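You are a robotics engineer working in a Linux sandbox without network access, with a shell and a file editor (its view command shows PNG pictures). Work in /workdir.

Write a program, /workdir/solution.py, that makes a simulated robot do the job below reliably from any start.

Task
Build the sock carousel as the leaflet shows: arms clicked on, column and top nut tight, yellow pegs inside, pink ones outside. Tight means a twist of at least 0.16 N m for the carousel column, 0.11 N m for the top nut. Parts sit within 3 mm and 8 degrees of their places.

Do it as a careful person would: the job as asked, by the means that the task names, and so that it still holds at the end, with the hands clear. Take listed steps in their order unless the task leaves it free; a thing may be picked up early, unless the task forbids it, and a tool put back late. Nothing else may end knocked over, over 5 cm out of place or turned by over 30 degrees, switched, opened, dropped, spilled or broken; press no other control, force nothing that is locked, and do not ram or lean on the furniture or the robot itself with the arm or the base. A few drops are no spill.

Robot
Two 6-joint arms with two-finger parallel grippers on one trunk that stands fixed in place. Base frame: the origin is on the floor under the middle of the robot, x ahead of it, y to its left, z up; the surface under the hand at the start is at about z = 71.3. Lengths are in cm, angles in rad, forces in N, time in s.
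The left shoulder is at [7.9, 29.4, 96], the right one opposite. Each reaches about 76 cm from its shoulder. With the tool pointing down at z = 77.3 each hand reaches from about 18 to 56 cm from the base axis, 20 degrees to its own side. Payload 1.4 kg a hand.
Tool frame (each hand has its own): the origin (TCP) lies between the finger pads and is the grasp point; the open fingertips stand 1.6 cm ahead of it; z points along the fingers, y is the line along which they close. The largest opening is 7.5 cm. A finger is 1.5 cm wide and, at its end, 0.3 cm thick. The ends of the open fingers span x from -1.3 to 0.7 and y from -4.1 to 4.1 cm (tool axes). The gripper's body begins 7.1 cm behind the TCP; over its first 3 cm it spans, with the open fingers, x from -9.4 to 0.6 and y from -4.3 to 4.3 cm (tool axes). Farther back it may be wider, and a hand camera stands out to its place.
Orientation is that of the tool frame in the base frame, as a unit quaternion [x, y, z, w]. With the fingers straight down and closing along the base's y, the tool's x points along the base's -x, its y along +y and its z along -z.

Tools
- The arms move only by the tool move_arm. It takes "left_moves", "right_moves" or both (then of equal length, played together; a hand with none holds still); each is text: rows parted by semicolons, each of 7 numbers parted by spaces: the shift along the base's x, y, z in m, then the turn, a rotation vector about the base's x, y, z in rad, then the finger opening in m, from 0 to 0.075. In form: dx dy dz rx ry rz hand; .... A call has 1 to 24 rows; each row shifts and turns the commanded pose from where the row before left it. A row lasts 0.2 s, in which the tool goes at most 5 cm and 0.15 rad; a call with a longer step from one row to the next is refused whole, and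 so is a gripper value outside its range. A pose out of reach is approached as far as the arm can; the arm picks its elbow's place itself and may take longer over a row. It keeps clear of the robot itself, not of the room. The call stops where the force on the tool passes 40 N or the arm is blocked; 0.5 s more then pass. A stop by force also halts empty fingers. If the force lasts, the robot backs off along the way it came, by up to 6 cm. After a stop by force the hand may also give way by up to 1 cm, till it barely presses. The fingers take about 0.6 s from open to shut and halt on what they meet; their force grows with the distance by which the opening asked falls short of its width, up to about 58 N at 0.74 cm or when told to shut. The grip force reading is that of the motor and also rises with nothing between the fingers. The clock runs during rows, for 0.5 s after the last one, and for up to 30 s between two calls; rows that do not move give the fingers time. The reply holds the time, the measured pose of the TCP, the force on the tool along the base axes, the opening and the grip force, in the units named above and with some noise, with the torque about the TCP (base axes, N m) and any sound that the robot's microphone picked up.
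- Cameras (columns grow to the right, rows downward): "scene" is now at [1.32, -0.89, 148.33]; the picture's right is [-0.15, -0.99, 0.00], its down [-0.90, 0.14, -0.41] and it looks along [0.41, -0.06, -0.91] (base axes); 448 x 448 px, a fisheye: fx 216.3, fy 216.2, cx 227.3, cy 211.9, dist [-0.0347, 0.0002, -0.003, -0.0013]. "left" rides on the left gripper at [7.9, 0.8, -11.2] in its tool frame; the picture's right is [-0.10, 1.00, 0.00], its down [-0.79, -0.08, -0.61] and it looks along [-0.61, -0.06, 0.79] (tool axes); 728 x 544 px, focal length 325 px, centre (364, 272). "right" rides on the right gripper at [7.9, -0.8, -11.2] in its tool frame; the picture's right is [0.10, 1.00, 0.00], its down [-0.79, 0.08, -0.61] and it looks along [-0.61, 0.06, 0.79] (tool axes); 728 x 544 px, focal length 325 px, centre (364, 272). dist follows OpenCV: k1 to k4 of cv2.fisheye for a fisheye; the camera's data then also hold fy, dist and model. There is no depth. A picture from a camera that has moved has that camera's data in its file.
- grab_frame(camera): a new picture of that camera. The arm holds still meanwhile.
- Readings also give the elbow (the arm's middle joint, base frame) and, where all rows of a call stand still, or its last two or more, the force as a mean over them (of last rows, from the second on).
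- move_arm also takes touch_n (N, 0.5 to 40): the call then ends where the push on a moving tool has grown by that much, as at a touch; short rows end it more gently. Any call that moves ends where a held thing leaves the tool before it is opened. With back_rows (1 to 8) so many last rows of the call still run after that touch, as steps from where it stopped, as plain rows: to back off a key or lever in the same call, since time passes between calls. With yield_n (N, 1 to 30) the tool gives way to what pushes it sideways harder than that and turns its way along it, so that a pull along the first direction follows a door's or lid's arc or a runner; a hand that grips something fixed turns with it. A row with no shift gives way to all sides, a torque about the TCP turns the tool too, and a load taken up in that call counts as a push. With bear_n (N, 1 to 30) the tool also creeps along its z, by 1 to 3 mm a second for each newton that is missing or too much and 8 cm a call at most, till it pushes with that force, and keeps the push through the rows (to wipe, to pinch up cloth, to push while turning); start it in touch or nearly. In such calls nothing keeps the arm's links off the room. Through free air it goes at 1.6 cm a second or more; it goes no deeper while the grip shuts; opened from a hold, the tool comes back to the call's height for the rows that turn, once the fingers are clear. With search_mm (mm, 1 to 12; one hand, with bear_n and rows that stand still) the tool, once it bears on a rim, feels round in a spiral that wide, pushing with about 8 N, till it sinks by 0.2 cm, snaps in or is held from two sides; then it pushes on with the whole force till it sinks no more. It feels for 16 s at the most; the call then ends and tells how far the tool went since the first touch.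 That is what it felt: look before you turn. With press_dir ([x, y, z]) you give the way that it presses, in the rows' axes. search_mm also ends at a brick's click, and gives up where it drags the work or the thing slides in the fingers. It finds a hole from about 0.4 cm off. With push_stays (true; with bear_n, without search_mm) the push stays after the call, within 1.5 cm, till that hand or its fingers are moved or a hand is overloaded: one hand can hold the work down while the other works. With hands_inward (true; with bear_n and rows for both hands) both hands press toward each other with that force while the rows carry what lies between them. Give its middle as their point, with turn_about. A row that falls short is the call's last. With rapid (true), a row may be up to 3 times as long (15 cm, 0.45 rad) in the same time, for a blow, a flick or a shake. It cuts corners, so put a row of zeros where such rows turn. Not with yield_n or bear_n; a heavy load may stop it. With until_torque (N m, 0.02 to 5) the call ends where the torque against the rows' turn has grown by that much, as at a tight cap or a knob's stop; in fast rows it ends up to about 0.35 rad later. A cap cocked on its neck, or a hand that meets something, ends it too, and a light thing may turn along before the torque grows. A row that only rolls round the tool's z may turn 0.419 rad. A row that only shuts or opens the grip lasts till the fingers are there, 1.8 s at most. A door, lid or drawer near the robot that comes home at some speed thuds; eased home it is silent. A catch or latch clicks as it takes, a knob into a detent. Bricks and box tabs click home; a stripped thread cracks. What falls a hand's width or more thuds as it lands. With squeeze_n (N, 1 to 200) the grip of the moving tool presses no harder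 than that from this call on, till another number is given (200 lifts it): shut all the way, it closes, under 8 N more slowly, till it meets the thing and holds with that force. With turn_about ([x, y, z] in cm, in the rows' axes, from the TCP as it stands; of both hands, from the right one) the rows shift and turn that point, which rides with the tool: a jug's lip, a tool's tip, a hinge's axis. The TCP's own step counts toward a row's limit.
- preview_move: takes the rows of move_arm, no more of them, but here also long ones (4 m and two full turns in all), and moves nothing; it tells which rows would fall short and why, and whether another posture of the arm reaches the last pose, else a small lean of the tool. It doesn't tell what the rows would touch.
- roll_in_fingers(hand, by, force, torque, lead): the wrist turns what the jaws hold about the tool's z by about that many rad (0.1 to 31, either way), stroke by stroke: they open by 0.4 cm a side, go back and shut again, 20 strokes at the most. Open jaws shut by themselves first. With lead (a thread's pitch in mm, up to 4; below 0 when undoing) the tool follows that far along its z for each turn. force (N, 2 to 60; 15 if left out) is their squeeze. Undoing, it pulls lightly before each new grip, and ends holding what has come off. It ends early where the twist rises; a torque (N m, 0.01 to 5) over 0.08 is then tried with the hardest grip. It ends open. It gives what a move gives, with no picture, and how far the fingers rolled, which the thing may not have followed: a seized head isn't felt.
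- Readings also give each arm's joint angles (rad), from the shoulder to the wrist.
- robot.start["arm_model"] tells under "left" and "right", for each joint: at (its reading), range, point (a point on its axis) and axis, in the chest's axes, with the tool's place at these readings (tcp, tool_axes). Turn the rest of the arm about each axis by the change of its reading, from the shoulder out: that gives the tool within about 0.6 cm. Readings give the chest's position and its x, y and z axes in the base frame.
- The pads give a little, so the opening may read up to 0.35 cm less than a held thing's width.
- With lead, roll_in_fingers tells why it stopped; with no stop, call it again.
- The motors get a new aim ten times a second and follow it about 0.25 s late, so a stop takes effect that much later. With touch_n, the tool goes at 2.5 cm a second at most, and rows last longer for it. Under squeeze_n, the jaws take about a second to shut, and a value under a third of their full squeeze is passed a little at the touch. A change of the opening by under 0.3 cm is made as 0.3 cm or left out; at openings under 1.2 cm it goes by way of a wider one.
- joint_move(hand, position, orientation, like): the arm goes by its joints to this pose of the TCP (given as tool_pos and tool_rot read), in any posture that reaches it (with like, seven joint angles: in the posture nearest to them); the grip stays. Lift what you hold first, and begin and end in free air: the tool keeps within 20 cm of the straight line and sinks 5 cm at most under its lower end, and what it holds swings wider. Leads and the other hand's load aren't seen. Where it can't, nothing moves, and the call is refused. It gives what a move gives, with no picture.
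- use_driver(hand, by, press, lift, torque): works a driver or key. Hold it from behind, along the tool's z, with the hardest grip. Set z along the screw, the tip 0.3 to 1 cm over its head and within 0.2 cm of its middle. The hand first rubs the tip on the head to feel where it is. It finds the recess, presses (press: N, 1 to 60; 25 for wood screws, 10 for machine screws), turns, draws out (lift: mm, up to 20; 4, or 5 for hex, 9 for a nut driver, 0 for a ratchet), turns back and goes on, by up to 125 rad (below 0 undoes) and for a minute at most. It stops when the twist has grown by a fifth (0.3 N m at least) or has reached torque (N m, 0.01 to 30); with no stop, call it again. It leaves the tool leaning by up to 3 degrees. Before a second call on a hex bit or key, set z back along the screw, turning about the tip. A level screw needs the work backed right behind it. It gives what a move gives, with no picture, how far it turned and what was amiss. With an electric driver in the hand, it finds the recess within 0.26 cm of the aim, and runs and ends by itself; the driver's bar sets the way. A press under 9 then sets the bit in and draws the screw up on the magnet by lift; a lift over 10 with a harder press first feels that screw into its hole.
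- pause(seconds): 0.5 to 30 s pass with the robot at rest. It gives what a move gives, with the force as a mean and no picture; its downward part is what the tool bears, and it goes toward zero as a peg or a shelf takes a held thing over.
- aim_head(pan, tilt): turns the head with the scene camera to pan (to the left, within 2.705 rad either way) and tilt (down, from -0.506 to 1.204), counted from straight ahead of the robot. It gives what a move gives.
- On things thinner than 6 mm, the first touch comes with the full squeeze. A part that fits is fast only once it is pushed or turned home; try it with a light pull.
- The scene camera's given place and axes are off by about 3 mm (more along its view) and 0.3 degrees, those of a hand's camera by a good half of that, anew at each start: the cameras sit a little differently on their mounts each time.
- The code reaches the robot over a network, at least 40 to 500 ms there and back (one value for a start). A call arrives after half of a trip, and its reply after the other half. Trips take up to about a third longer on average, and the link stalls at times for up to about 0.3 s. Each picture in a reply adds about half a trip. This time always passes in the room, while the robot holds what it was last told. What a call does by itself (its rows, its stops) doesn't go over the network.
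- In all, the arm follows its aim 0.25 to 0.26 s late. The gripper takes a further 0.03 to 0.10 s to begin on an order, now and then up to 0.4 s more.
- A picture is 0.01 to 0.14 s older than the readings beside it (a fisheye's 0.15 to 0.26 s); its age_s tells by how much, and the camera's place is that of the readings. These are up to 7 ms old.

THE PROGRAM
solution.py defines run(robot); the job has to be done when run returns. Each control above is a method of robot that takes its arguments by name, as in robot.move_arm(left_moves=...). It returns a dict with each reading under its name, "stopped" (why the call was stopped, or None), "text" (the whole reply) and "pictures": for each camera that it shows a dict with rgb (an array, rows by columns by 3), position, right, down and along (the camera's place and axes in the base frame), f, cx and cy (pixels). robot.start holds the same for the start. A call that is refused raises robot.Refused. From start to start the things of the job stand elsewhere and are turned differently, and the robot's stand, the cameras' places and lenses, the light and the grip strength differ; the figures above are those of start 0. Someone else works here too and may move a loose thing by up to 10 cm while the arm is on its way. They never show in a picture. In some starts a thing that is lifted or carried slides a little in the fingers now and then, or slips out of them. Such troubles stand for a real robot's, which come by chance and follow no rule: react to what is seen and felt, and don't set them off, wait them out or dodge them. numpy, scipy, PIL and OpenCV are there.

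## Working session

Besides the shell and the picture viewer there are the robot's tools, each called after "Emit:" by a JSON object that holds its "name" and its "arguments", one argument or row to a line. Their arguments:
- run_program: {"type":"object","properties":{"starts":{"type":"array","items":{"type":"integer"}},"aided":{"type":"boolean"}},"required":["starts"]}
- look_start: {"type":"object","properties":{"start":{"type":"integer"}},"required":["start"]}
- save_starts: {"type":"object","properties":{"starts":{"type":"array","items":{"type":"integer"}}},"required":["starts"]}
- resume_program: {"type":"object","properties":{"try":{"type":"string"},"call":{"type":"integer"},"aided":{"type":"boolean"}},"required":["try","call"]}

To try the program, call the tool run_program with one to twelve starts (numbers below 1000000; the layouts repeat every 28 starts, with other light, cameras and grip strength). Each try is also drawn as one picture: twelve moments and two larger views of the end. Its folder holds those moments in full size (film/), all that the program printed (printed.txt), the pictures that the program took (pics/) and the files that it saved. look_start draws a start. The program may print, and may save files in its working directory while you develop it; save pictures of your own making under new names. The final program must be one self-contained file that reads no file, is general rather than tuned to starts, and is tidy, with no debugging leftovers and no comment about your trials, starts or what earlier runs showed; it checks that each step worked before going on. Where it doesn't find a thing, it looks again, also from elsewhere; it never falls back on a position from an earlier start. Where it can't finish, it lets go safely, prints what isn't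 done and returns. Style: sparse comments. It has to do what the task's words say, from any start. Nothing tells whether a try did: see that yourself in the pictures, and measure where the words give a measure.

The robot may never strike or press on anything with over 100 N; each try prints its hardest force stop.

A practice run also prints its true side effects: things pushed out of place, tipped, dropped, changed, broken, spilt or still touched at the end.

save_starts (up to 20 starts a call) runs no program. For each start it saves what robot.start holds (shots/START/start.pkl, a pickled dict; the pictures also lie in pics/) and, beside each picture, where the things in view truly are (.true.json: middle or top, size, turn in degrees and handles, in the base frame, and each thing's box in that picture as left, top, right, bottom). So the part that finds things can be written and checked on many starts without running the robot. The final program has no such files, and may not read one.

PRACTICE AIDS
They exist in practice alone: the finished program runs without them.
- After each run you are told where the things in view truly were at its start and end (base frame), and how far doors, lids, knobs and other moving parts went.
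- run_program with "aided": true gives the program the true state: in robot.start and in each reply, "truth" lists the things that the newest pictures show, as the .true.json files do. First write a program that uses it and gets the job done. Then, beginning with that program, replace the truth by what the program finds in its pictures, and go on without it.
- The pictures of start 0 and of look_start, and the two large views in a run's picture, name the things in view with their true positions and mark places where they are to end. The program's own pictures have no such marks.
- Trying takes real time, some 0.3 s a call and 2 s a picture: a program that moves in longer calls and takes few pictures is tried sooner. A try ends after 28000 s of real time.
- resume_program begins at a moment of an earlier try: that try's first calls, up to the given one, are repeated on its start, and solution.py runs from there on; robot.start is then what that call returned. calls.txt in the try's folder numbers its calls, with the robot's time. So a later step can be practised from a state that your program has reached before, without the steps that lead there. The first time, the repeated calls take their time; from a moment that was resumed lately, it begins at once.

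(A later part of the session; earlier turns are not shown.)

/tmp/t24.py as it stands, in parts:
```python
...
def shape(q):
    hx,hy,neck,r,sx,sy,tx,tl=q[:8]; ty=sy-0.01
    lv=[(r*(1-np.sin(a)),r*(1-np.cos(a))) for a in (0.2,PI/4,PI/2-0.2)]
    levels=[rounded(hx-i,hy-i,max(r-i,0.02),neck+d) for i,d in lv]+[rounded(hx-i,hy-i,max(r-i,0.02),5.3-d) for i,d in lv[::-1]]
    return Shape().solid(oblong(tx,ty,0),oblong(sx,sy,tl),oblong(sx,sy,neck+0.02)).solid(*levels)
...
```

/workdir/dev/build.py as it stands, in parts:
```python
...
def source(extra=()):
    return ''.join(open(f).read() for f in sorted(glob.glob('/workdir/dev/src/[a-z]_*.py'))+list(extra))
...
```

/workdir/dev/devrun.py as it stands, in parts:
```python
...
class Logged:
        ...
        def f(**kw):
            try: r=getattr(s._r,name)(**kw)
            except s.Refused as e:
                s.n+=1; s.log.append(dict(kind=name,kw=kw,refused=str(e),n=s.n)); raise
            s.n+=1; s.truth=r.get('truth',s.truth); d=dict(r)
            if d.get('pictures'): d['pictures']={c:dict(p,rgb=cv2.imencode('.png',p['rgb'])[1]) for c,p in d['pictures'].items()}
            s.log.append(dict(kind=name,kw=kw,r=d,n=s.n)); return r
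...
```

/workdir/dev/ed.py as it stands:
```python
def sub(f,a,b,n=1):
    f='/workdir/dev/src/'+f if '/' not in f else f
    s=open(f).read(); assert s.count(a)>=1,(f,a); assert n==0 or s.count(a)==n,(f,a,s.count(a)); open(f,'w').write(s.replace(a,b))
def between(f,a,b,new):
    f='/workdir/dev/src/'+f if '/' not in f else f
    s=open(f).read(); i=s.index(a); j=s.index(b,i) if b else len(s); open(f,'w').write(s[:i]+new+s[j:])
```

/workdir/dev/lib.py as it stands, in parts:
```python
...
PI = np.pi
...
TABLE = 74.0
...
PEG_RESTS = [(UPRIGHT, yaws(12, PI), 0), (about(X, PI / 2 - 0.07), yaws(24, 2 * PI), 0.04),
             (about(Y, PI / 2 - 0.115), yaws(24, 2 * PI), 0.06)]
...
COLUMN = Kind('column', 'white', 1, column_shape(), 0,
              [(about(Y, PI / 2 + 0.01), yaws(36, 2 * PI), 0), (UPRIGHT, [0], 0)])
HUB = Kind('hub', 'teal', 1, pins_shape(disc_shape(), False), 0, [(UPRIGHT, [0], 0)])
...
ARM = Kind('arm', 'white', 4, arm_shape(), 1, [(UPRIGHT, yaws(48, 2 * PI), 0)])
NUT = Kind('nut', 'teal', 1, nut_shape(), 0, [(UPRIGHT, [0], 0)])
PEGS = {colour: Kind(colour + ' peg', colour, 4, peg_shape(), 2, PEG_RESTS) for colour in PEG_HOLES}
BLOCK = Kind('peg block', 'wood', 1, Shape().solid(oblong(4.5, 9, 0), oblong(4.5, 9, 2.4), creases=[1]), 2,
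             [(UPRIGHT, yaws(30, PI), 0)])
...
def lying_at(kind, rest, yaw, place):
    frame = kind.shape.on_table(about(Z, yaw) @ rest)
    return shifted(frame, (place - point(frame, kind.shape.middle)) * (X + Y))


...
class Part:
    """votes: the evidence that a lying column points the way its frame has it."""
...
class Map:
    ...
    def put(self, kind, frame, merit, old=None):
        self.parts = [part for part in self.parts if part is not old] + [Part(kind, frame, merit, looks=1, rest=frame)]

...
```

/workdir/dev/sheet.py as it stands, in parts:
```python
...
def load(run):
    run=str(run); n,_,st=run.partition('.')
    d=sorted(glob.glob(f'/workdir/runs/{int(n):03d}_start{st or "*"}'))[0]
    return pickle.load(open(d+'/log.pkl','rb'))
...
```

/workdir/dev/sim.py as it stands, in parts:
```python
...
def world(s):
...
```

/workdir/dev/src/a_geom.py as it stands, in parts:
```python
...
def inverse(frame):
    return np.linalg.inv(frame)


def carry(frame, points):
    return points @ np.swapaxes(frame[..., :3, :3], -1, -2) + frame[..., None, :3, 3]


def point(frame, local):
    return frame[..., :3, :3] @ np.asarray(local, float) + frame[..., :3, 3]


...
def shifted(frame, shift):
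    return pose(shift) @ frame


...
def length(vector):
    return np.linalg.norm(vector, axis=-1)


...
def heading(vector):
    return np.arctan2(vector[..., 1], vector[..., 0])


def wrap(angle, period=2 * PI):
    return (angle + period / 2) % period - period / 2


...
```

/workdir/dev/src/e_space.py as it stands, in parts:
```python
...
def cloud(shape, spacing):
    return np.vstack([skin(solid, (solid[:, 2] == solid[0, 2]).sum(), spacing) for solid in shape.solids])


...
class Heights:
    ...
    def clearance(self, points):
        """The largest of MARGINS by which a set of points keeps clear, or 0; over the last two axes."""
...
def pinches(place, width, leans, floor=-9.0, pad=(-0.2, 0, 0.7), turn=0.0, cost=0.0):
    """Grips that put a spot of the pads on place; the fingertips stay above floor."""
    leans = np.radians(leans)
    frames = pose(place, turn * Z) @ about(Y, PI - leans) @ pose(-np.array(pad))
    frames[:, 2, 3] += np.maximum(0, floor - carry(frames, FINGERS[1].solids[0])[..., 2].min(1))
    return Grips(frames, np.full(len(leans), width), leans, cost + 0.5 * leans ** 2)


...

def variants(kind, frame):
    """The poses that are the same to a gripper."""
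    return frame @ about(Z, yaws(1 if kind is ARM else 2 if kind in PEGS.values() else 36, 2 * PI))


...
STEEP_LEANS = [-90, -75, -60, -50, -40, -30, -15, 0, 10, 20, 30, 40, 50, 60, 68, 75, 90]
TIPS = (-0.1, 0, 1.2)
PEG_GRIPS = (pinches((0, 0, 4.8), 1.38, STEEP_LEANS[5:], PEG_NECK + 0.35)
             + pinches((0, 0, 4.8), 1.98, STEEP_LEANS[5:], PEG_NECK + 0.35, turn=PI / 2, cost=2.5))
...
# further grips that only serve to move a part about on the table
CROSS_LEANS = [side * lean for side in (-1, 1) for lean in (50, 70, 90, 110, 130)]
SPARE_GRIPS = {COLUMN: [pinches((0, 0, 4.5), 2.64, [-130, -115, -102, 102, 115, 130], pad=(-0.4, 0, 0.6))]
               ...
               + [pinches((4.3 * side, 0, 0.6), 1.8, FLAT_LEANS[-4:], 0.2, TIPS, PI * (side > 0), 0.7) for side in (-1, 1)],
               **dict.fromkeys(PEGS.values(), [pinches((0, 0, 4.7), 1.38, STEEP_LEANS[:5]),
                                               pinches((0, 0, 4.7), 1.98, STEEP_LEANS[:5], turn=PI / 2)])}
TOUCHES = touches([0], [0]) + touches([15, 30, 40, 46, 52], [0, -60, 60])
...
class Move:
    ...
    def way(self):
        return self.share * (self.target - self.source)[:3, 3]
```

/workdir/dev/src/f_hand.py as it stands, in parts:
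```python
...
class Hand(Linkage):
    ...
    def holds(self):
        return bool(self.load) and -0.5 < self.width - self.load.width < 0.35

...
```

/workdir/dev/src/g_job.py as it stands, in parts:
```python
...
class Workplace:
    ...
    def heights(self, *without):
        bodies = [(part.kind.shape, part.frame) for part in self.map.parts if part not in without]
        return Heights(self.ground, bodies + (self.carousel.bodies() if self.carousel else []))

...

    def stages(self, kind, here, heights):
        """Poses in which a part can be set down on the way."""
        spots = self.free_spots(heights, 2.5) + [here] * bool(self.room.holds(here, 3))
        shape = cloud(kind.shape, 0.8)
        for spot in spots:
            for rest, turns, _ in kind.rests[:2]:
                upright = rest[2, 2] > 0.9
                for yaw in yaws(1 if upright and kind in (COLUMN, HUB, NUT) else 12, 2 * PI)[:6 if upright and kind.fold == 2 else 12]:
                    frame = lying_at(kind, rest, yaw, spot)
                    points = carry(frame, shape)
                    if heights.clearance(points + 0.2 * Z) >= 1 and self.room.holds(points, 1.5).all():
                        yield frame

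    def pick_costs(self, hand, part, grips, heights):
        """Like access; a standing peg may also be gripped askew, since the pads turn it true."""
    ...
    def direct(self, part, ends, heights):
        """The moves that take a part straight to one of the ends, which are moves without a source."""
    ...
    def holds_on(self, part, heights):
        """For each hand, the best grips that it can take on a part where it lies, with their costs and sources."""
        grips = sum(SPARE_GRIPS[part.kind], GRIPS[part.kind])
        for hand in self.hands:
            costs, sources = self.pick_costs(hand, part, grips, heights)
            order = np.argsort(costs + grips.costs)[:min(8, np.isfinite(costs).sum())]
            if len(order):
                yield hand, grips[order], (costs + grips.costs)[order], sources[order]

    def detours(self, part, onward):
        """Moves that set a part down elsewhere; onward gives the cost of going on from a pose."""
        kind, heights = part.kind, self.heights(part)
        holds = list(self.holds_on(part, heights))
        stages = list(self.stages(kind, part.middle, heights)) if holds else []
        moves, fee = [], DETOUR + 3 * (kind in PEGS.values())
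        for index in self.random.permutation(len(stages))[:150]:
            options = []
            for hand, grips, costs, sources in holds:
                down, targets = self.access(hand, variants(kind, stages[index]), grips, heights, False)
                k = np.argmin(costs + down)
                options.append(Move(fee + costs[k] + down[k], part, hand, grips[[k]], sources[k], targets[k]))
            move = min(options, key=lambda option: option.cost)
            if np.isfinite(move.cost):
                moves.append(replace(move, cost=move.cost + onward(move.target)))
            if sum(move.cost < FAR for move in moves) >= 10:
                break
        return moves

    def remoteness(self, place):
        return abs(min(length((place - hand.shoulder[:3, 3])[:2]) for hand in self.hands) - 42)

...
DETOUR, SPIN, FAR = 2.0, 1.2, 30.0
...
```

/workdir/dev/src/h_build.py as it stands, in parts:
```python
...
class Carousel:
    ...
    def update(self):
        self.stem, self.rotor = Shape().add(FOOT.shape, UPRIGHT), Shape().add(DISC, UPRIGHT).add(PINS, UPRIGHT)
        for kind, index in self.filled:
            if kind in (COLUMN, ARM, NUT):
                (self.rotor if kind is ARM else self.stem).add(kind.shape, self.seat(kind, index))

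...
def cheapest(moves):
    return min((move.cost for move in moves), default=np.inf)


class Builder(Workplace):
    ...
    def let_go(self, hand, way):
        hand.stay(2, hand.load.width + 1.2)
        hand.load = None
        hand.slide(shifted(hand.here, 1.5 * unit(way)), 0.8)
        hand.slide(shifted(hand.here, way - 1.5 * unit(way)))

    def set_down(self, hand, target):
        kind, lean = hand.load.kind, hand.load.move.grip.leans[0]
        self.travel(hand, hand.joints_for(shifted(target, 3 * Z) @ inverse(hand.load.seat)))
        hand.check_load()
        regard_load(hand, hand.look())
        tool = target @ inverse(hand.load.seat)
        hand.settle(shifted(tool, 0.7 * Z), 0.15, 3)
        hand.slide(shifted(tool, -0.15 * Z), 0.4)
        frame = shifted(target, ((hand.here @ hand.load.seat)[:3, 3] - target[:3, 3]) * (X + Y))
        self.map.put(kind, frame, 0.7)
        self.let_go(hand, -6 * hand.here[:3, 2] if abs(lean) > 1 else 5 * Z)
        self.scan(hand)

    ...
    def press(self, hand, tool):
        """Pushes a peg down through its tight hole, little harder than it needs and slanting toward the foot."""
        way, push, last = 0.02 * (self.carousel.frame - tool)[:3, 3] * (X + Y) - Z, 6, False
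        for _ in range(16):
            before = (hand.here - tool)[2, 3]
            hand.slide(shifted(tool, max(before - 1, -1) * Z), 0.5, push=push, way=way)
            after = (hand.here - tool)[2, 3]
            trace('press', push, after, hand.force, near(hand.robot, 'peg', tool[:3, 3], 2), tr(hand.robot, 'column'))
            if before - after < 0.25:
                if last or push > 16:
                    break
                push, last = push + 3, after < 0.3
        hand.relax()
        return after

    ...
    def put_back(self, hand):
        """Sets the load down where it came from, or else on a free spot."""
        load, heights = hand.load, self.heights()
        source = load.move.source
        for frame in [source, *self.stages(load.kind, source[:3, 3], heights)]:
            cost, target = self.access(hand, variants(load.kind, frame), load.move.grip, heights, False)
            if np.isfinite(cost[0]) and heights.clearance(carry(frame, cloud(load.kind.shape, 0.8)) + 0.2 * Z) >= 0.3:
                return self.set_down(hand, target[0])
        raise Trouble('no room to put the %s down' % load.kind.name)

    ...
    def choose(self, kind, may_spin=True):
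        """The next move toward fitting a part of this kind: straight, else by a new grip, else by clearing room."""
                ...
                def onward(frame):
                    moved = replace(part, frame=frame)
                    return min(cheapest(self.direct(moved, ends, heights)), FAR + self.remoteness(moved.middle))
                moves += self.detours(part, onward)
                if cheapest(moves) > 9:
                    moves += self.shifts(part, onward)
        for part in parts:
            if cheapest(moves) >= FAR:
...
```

View /workdir/dev/a.png

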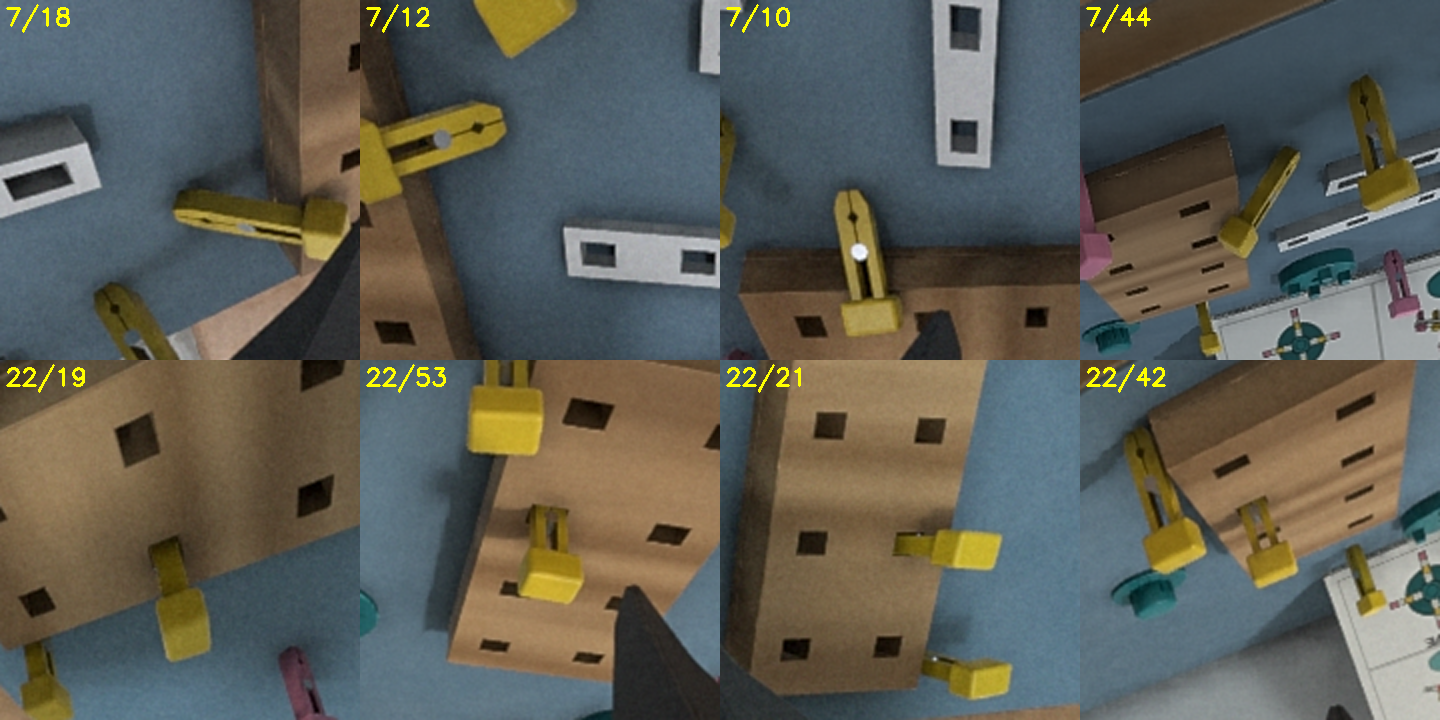

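```bash
cd /workdir && cat > /tmp/e.py <<'E'
import sys; sys.path.insert(0,'/workdir/dev')
from ed import *
sub('e_space.py','''def variants(kind, frame):''','''def head_pinches(leans, turn):
    """Fingertip grips on the head of a peg that lies on either of its sides; with no turn they point toward its tip."""
    grips = []
    for (rest, _, _), width in zip(PEG_RESTS[1:], (1.98, 1.38)):
        frame = shifted(lying_at(PEGS['pink'], rest, 0, np.zeros(3)), -TABLE * Z)
        grips.append(pinches(point(frame, 4.65 * Z), width, leans, 0.2, TIPS, heading(-frame[:3, 2]) + turn))
        grips[-1].frames = inverse(frame) @ grips[-1].frames
    return grips[0] + grips[1]


def variants(kind, frame):''')
sub('e_space.py','''CROSS_LEANS = ''','''RAISING = head_pinches([42, 47, 52, 57], 0) + head_pinches([-32, -27], PI)
CROSS_LEANS = ''')
sub('e_space.py','''[pinches((0, 0, 4.7), 1.38, STEEP_LEANS[:5]),
                                               pinches((0, 0, 4.7), 1.98, STEEP_LEANS[:5], turn=PI / 2)])}''','''[RAISING, head_pinches([0, 25], 0), head_pinches([0, 25, 47], PI)])}''')
sub('g_job.py','''    def stages(self, kind, here, heights):
        """Poses in which a part can be set down on the way."""
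        spots''','''    def stages(self, kind, source, heights):
        """Poses in which a part from source can be set down on the way: standing, or lying as it does."""
        here = point(source, kind.shape.middle)
        rests = [rest for rest, _, _ in kind.rests if rest[2, 2] > 0.9 or abs(rest[2, :3] @ source[2, :3]) > 0.7]
        spots''')
sub('g_job.py','''            for rest, turns, _ in kind.rests[:2]:''','''            for rest in rests:''')
sub('g_job.py','self.stages(kind, part.middle, heights)','self.stages(kind, part.frame, heights)')
sub('h_build.py','self.stages(load.kind, source[:3, 3], heights)','self.stages(load.kind, source, heights)')
sub('h_build.py','''                    moved = replace(part, frame=frame)
                    return min(cheapest(self.direct(moved, ends, heights)), FAR + self.remoteness(moved.middle))
''','''                    moved = replace(part, frame=frame)
                    costs = [cheapest(self.direct(moved, ends, heights)), FAR + self.remoteness(moved.middle)]
                    if kind in PEGS.values() and not moved.upright:
                        costs += [12 + self.pick_costs(hand, moved, RAISING, heights)[0].min() for hand in self.hands]
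                    return min(costs)
''')
sub('h_build.py','''        kind, lean = hand.load.kind, hand.load.move.grip.leans[0]
''','''        kind = hand.load.kind
''')
sub('h_build.py','''        self.map.put(kind, frame, 0.7)
        self.let_go(hand, -6 * hand.here[:3, 2] if abs(lean) > 1 else 5 * Z)''','''        self.map.put(kind, frame, 0.7)
        self.let_go(hand, -6 * hand.here[:3, 2] if hand.here[2, 2] > -0.54 else 5 * Z)''')
sub('g_job.py','[:min(8, np.isfinite(costs).sum())]','[:min(10, np.isfinite(costs).sum())]')
E
python3 /tmp/e.py; cat > dev/t_lie.py <<'E'
from sim import *
rng=np.random.default_rng(int(sys.argv[1]))
for trial in range(int(sys.argv[2])):
    s=rng.integers(28); W=world(s); C=W.carousel; kind=PEGS['yellow']
    W.map.parts=[p for p in W.map.parts if p.kind in (BLOCK,PEGS['pink'])]
    for k in (COLUMN,HUB,NUT): C.filled.append((k,0))
    for i in range(4): C.filled.append((ARM,i))
    for i in range(3): C.filled.append((kind,i))
    C.update(); H=W.heights()
    while 1:
        at=np.array([rng.uniform(25,62),rng.uniform(-55,5),74]); f=lying_at(kind,PEG_RESTS[1+(rng.random()<0.3)][0],rng.uniform(0,7),at)
        if W.room.holds(at,3) and H.clearance(carry(f,cloud(kind.shape,.8))+0.2*Z)>=0.3: break
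    part=Part(kind,f,0.9,looks=3,rest=f); W.map.parts.append(part); out=[]; t0=time.time()
    for n in range(5):
        try: m=W.choose(kind)
        except Trouble as e: out.append('BAD '+str(e)); break
        out.append('%s%s:%.1f tilt %.0f/%.0f'%('IN' if m.index is not None else 'up' if m.target[2,2]>.9 else 'lie', '' if m.part is part else '(other)',m.cost,np.degrees(np.arccos(-(m.source@m.grip.frames[0])[2,2])),np.degrees(np.arccos(-(m.target@m.grip.frames[0])[2,2]))))
        if m.index is not None: break
        m.part.frame=m.target
    print(s,at[:2],'reach %.0f foot %.0f yaw %.0f'%(length((at-W.hands[1].shoulder[:3,3])[:2]),length((at-C.frame[:3,3])[:2]),np.degrees(wrap(heading(-f[:3,2])-heading(at-W.hands[1].shoulder[:3,3])))),'%.0fs'%(time.time()-t0),' | '.join(out),flush=True)
E
(cd dev; timeout 500 python3 t_lie.py 1 14 > /tmp/s1.txt 2>&1 & cd /workdir/dev; timeout 500 python3 t_lie.py 2 14 > /tmp/s2.txt 2>&1; wait); cat /tmp/s1.txt /tmp/s2.txt
```

```text
13 [ 51.8 -22.5] reach 46 foot 52 yaw -125 1s IN:6.9 tilt 7/90
14 [ 60.9 -24. ] reach 55 foot 34 yaw 64 1s lie:10.2 tilt 25/25 | IN:4.1 tilt 33/50
12 [47.7  0. ] reach 51 foot 25 yaw -4 1s IN:3.4 tilt 33/50
21 [43.9 -9.8] reach 43 foot 27 yaw 121 1s IN:6.9 tilt 8/75
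1 [ 54.1 -43.5] reach 50 foot 52 yaw -178 4s lie:18.0 tilt 25/25 | up:10.7 tilt 52/34 | IN:1.7 tilt 30/30
19 [42.8 -1.3] reach 47 foot 24 yaw -71 2s up:7.5 tilt 52/34 | IN:1.2 tilt 10/10
24 [61.  -8.5] reach 59 foot 48 yaw 13 4s up(other):6.2 tilt 54/54 | lie:17.9 tilt 25/25 | up:7.2 tilt 27/59 | IN:1.2 tilt 10/10
0 [35.9 -4.2] reach 40 foot 29 yaw 73 1s IN:7.0 tilt 8/75
19 [43.3  3.3] reach 50 foot 20 yaw 78 1s IN:7.1 tilt 7/90
5 [ 41.4 -42.4] reach 38 foot 23 yaw 116 3s lie:18.2 tilt 0/0 | up:7.4 tilt 32/54 | IN:1.6 tilt 10/10
22 [54.1 -0.1] reach 57 foot 27 yaw -24 2s up:7.5 tilt 42/44 | IN:1.2 tilt 20/20
8 [ 31.1 -53.6] reach 34 foot 46 yaw -110 2s lie:12.2 tilt 25/25 | IN:6.2 tilt 15/68
11 [ 60. -34.] reach 54 foot 61 yaw 121 3s lie:18.2 tilt 25/25 | up:7.3 tilt 27/59 | IN:1.3 tilt 10/10
18 [ 60.  -16.1] reach 56 foot 51 yaw 102 1s BAD no hand can take hold of the yellow peg
23 [36.  -6.1] reach 38 foot 26 yaw 22 2s lie:9.6 tilt 0/0 | IN:3.6 tilt 33/50
7 [43.9 -1.5] reach 47 foot 13 yaw -179 3s lie:19.0 tilt 47/47 | up:7.7 tilt 27/59 | IN:1.4 tilt 20/20
25 [32.5 -1.9] reach 39 foot 25 yaw 24 3s lie:17.8 tilt 0/0 | up:7.7 tilt 42/44 | IN:1.4 tilt 10/10
25 [ 56.9 -28.7] reach 51 foot 60 yaw -25 2s up:7.9 tilt 42/44 | IN:1.3 tilt 10/10
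2 [41.9 -1.1] reach 46 foot 22 yaw -154 2s up:7.3 tilt 27/59 | IN:1.3 tilt 10/10
23 [ 61.  -19.5] reach 56 foot 49 yaw -118 3s lie:18.7 tilt 47/47 | up:7.3 tilt 27/59 | IN:1.3 tilt 20/20
10 [ 31.4 -44.1] reach 29 foot 53 yaw 164 2s up:8.9 tilt 27/59 | IN:2.6 tilt 40/40
5 [ 26.6 -37.2] reach 22 foot 20 yaw 64 3s lie:18.2 tilt 0/0 | up:7.6 tilt 42/44 | IN:1.2 tilt 10/10
2 [27.1  3.9] reach 40 foot 13 yaw 160 1s BAD no hand can take hold of the yellow peg
0 [40.   3.5] reach 48 foot 22 yaw 74 2s up:8.1 tilt 42/44 | IN:1.5 tilt 20/20
22 [ 57.7 -21.4] reach 52 foot 46 yaw 158 3s lie:18.3 tilt 25/25 | up:7.5 tilt 27/59 | IN:1.3 tilt 20/20
1 [42.2 -5.9] reach 44 foot 13 yaw 175 4s up(other):6.2 tilt 10/10 | lie:12.5 tilt 47/47 | IN:5.6 tilt 33/50
4 [50.6 -1.5] reach 53 foot 28 yaw -151 3s up(other):11.2 tilt 30/30 | lie:10.0 tilt 25/25 | IN:4.2 tilt 33/50
26 [52.3  3.4] reach 57 foot 26 yaw -112 2s up:7.8 tilt 42/41 | IN:1.4 tilt 10/10
```

```bash
cd /workdir && cat > /tmp/e.py <<'E'
import sys; sys.path.insert(0,'/workdir/dev')
from ed import *
sub('e_space.py','STEEP_LEANS[5:]','STEEP_LEANS[5:-3]',2)
sub('h_build.py','''        way, push, last = 0.02 * (self.carousel.frame - tool)[:3, 3] * (X + Y) - Z, 6, False''','''        way, push = 0.02 * (self.carousel.frame - tool)[:3, 3] * (X + Y) - Z, 6''')
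sub('h_build.py','''                if last or push > 16:
                    break
                push, last = push + 3, after < 0.3
''','''                if push > (8 if after < 0.3 else 16):
                    break
                push += 3
''')
E
python3 /tmp/e.py; grep -n "press" runs/049_start3/trace.txt | head -20 | cut -c1-200; cat /tmp/x.py | head -5; dev/go 47.3 502
```

```text
21:[523] press 6 2.31 [2.3 2.8 4.3] [([34.4, -12.3, 87.8], 56.0, 1, 85.1)] [([37.8, -7.3, 82.1], -100.0, 0, 76.2)]
22:[524] press 6 0.79 [ 0.9 -0.2  6.3] [([34.5, -12.3, 86.3], 56.0, 1, 83.7)] [([37.8, -7.3, 82.1], -100.0, 0, 76.2)]
23:[525] press 6 -0.11 [ 0.6  0.3 13.3] [([34.5, -12.3, 85.5], 56.0, 1, 82.8)] [([37.8, -7.3, 82.1], -100.0, 0, 76.2)]
24:[526] press 6 -0.20 [-0.4 -0.9 16.4] [([34.5, -12.3, 85.4], 56.0, 1, 82.8)] [([37.8, -7.3, 82.1], -100.0, 0, 76.2)]
25:[527] press 9 -0.31 [-0.2 -1.4 19.3] [([34.5, -12.3, 85.4], 56.0, 1, 82.8)] [([37.8, -7.3, 82.1], -100.0, 0, 76.2)]
55:[562] press 6 2.92 [2.6 1.8 7.8] [([41.1, -2.3, 88.5], 55.0, 1, 85.8)] [([37.8, -7.3, 82.1], -100.0, 0, 76.2)]
56:[563] press 6 1.93 [-1.   0.7  8.9] [([41.1, -2.4, 87.6], 54.0, 1, 84.9)] [([37.8, -7.3, 82.1], -100.0, 0, 76.2)]
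57:[564] press 6 1.06 [-1.1  0.4  8.8] [([41.1, -2.4, 86.7], 54.0, 1, 84.0)] [([37.8, -7.3, 82.1], -100.0, 0, 76.2)]
58:[565] press 6 0.08 [-0.5  1.3  9. ] [([41.1, -2.4, 85.7], 54.0, 1, 83.1)] [([37.8, -7.3, 82.1], -100.0, 0, 76.2)]
59:[566] press 6 -0.22 [-0.2  1.  13.5] [([41.1, -2.4, 85.5], 55.0, 1, 82.8)] [([37.8, -7.3, 82.1], -100.0, 0, 76.2)]
60:[567] press 6 -0.22 [ 1.6  1.2 14.6] [([41.1, -2.4, 85.5], 55.0, 1, 82.8)] [([37.8, -7.3, 82.1], -100.0, 0, 76.2)]
61:[568] press 9 -0.29 [ 0.3  1.3 16.9] [([41.2, -2.4, 85.5], 55.0, 1, 82.8)] [([37.8, -7.3, 82.1], -100.0, 0, 76.2)]
477:[1193] press 6 3.28 [1.  4.5 7.9] [([33.3, -3.2, 88.9], -43.0, 3, 86.2)] [([37.8, -7.3, 82.1], -100.0, 0, 76.2)]
478:[1194] press 9 1.95 [-1.4  1.8 10.8] [([33.3, -3.3, 87.6], -42.0, 3, 85.0)] [([37.8, -7.3, 82.1], -100.0, 0, 76.2)]
479:[1195] press 9 0.68 [-1.6  1.8 10. ] [([33.4, -3.3, 86.4], -42.0, 3, 83.7)] [([37.8, -7.3, 82.1], -100.0, 0, 76.2)]
480:[1196] press 9 -0.24 [-1.   3.6 15.8] [([33.4, -3.4, 85.5], -42.0, 3, 82.8)] [([37.8, -7.3, 82.1], -100.0, 0, 76.2)]
481:[1197] press 9 -0.37 [-1.9  3.5 18.1] [([33.4, -3.4, 85.5], -42.0, 3, 82.8)] [([37.8, -7.3, 82.1], -100.0, 0, 76.2)]
482:[1198] press 12 -0.46 [-2.5  1.6 18.4] [([33.4, -3.4, 85.5], -42.0, 3, 82.8)] [([37.8, -7.3, 82.1], -100.0, 0, 76.2)]

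runs/047_start3
```

```bash
cd /workdir && cat > /tmp/e.py <<'E'
import sys; sys.path.insert(0,'/workdir/dev')
from ed import *
sub('h_build.py','''                if push > (8 if after < 0.3 else 16):''','''                if after < 0.05 * (push - 6) or push > 16:''')
E
python3 /tmp/e.py; dev/go 47.3 502
```

```text
runs/047_start3
```

Emit:
{"name": "resume_program", "arguments": {
  "try": "047_start3",
  "call": 502,
  "aided": true
}}

```text
start 3: the program ran to its end; ended at 1375 s after 290 calls; force stops 0; side effects: none; picture: runs/050_start3/film.png
truly, at the start (base frame, cm): weighted carousel foot middle [37.8, -7.3, 75.8], turned -91.0 degrees; carousel hub middle [48.7, -39.9, 75.1], turned -78.0 degrees; carousel arm middle [25.4, -28.1, 74.5], turned 110.0 degrees; carousel arm middle [32.2, -57.6, 74.5], turned -91.0 degrees; carousel arm middle [31.1, -29.3, 74.5], turned 85.0 degrees; carousel arm middle [38.1, -24.1, 74.5], turned -109.0 degrees; yellow sock peg middle [31.2, -17.4, 76.6], turned 65.0 degrees; yellow sock peg middle [45.9, -47.3, 76.6], turned -33.0 degrees; yellow sock peg middle [49.2, -9.0, 76.6], turned 147.0 degrees; yellow sock peg middle [37.0, -33.6, 76.6], turned -3.0 degrees; pink sock peg middle [23.5, -10.8, 76.6], turned -46.0 degrees; pink sock peg middle [25.7, -36.5, 76.6], turned -15.0 degrees; pink sock peg middle [39.5, -57.9, 76.6], turned -105.0 degrees; pink sock peg middle [29.4, -37.3, 76.6], turned 99.0 degrees; carousel column middle [46.5, -23.1, 75.6], turned -70.0 degrees; top nut middle [56.3, -51.8, 75.0], turned 84.0 degrees
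truly, at the end (base frame, cm): weighted carousel foot middle [37.8, -7.3, 75.8], turned -91.0 degrees; carousel hub middle [37.8, -7.3, 85.8], turned -34.0 degrees; carousel arm middle [32.9, -3.9, 86.4], turned 145.0 degrees; carousel arm middle [41.3, -2.4, 86.4], turned 54.0 degrees; carousel arm middle [42.8, -10.7, 86.4], turned -34.0 degrees; carousel arm middle [34.4, -12.2, 86.4], turned -125.0 degrees; yellow sock peg middle [34.4, -12.2, 85.6], turned 55.0 degrees; yellow sock peg middle [41.3, -2.5, 85.6], turned 54.0 degrees; yellow sock peg middle [32.9, -3.9, 85.6], turned 145.0 degrees; yellow sock peg middle [42.8, -10.7, 85.6], turned -34.0 degrees; pink sock peg middle [32.3, -15.2, 85.6], turned 55.0 degrees; pink sock peg middle [45.8, -12.7, 85.6], turned -33.0 degrees; pink sock peg middle [43.5, 0.5, 85.6], turned 54.0 degrees; pink sock peg middle [29.9, -1.9, 85.6], turned 144.0 degrees; carousel column middle [37.8, -7.3, 82.1], turned -100.0 degrees; top nut middle [37.8, -7.3, 88.0], turned 144.0 degrees
Trying again: no free way for the right arm
```

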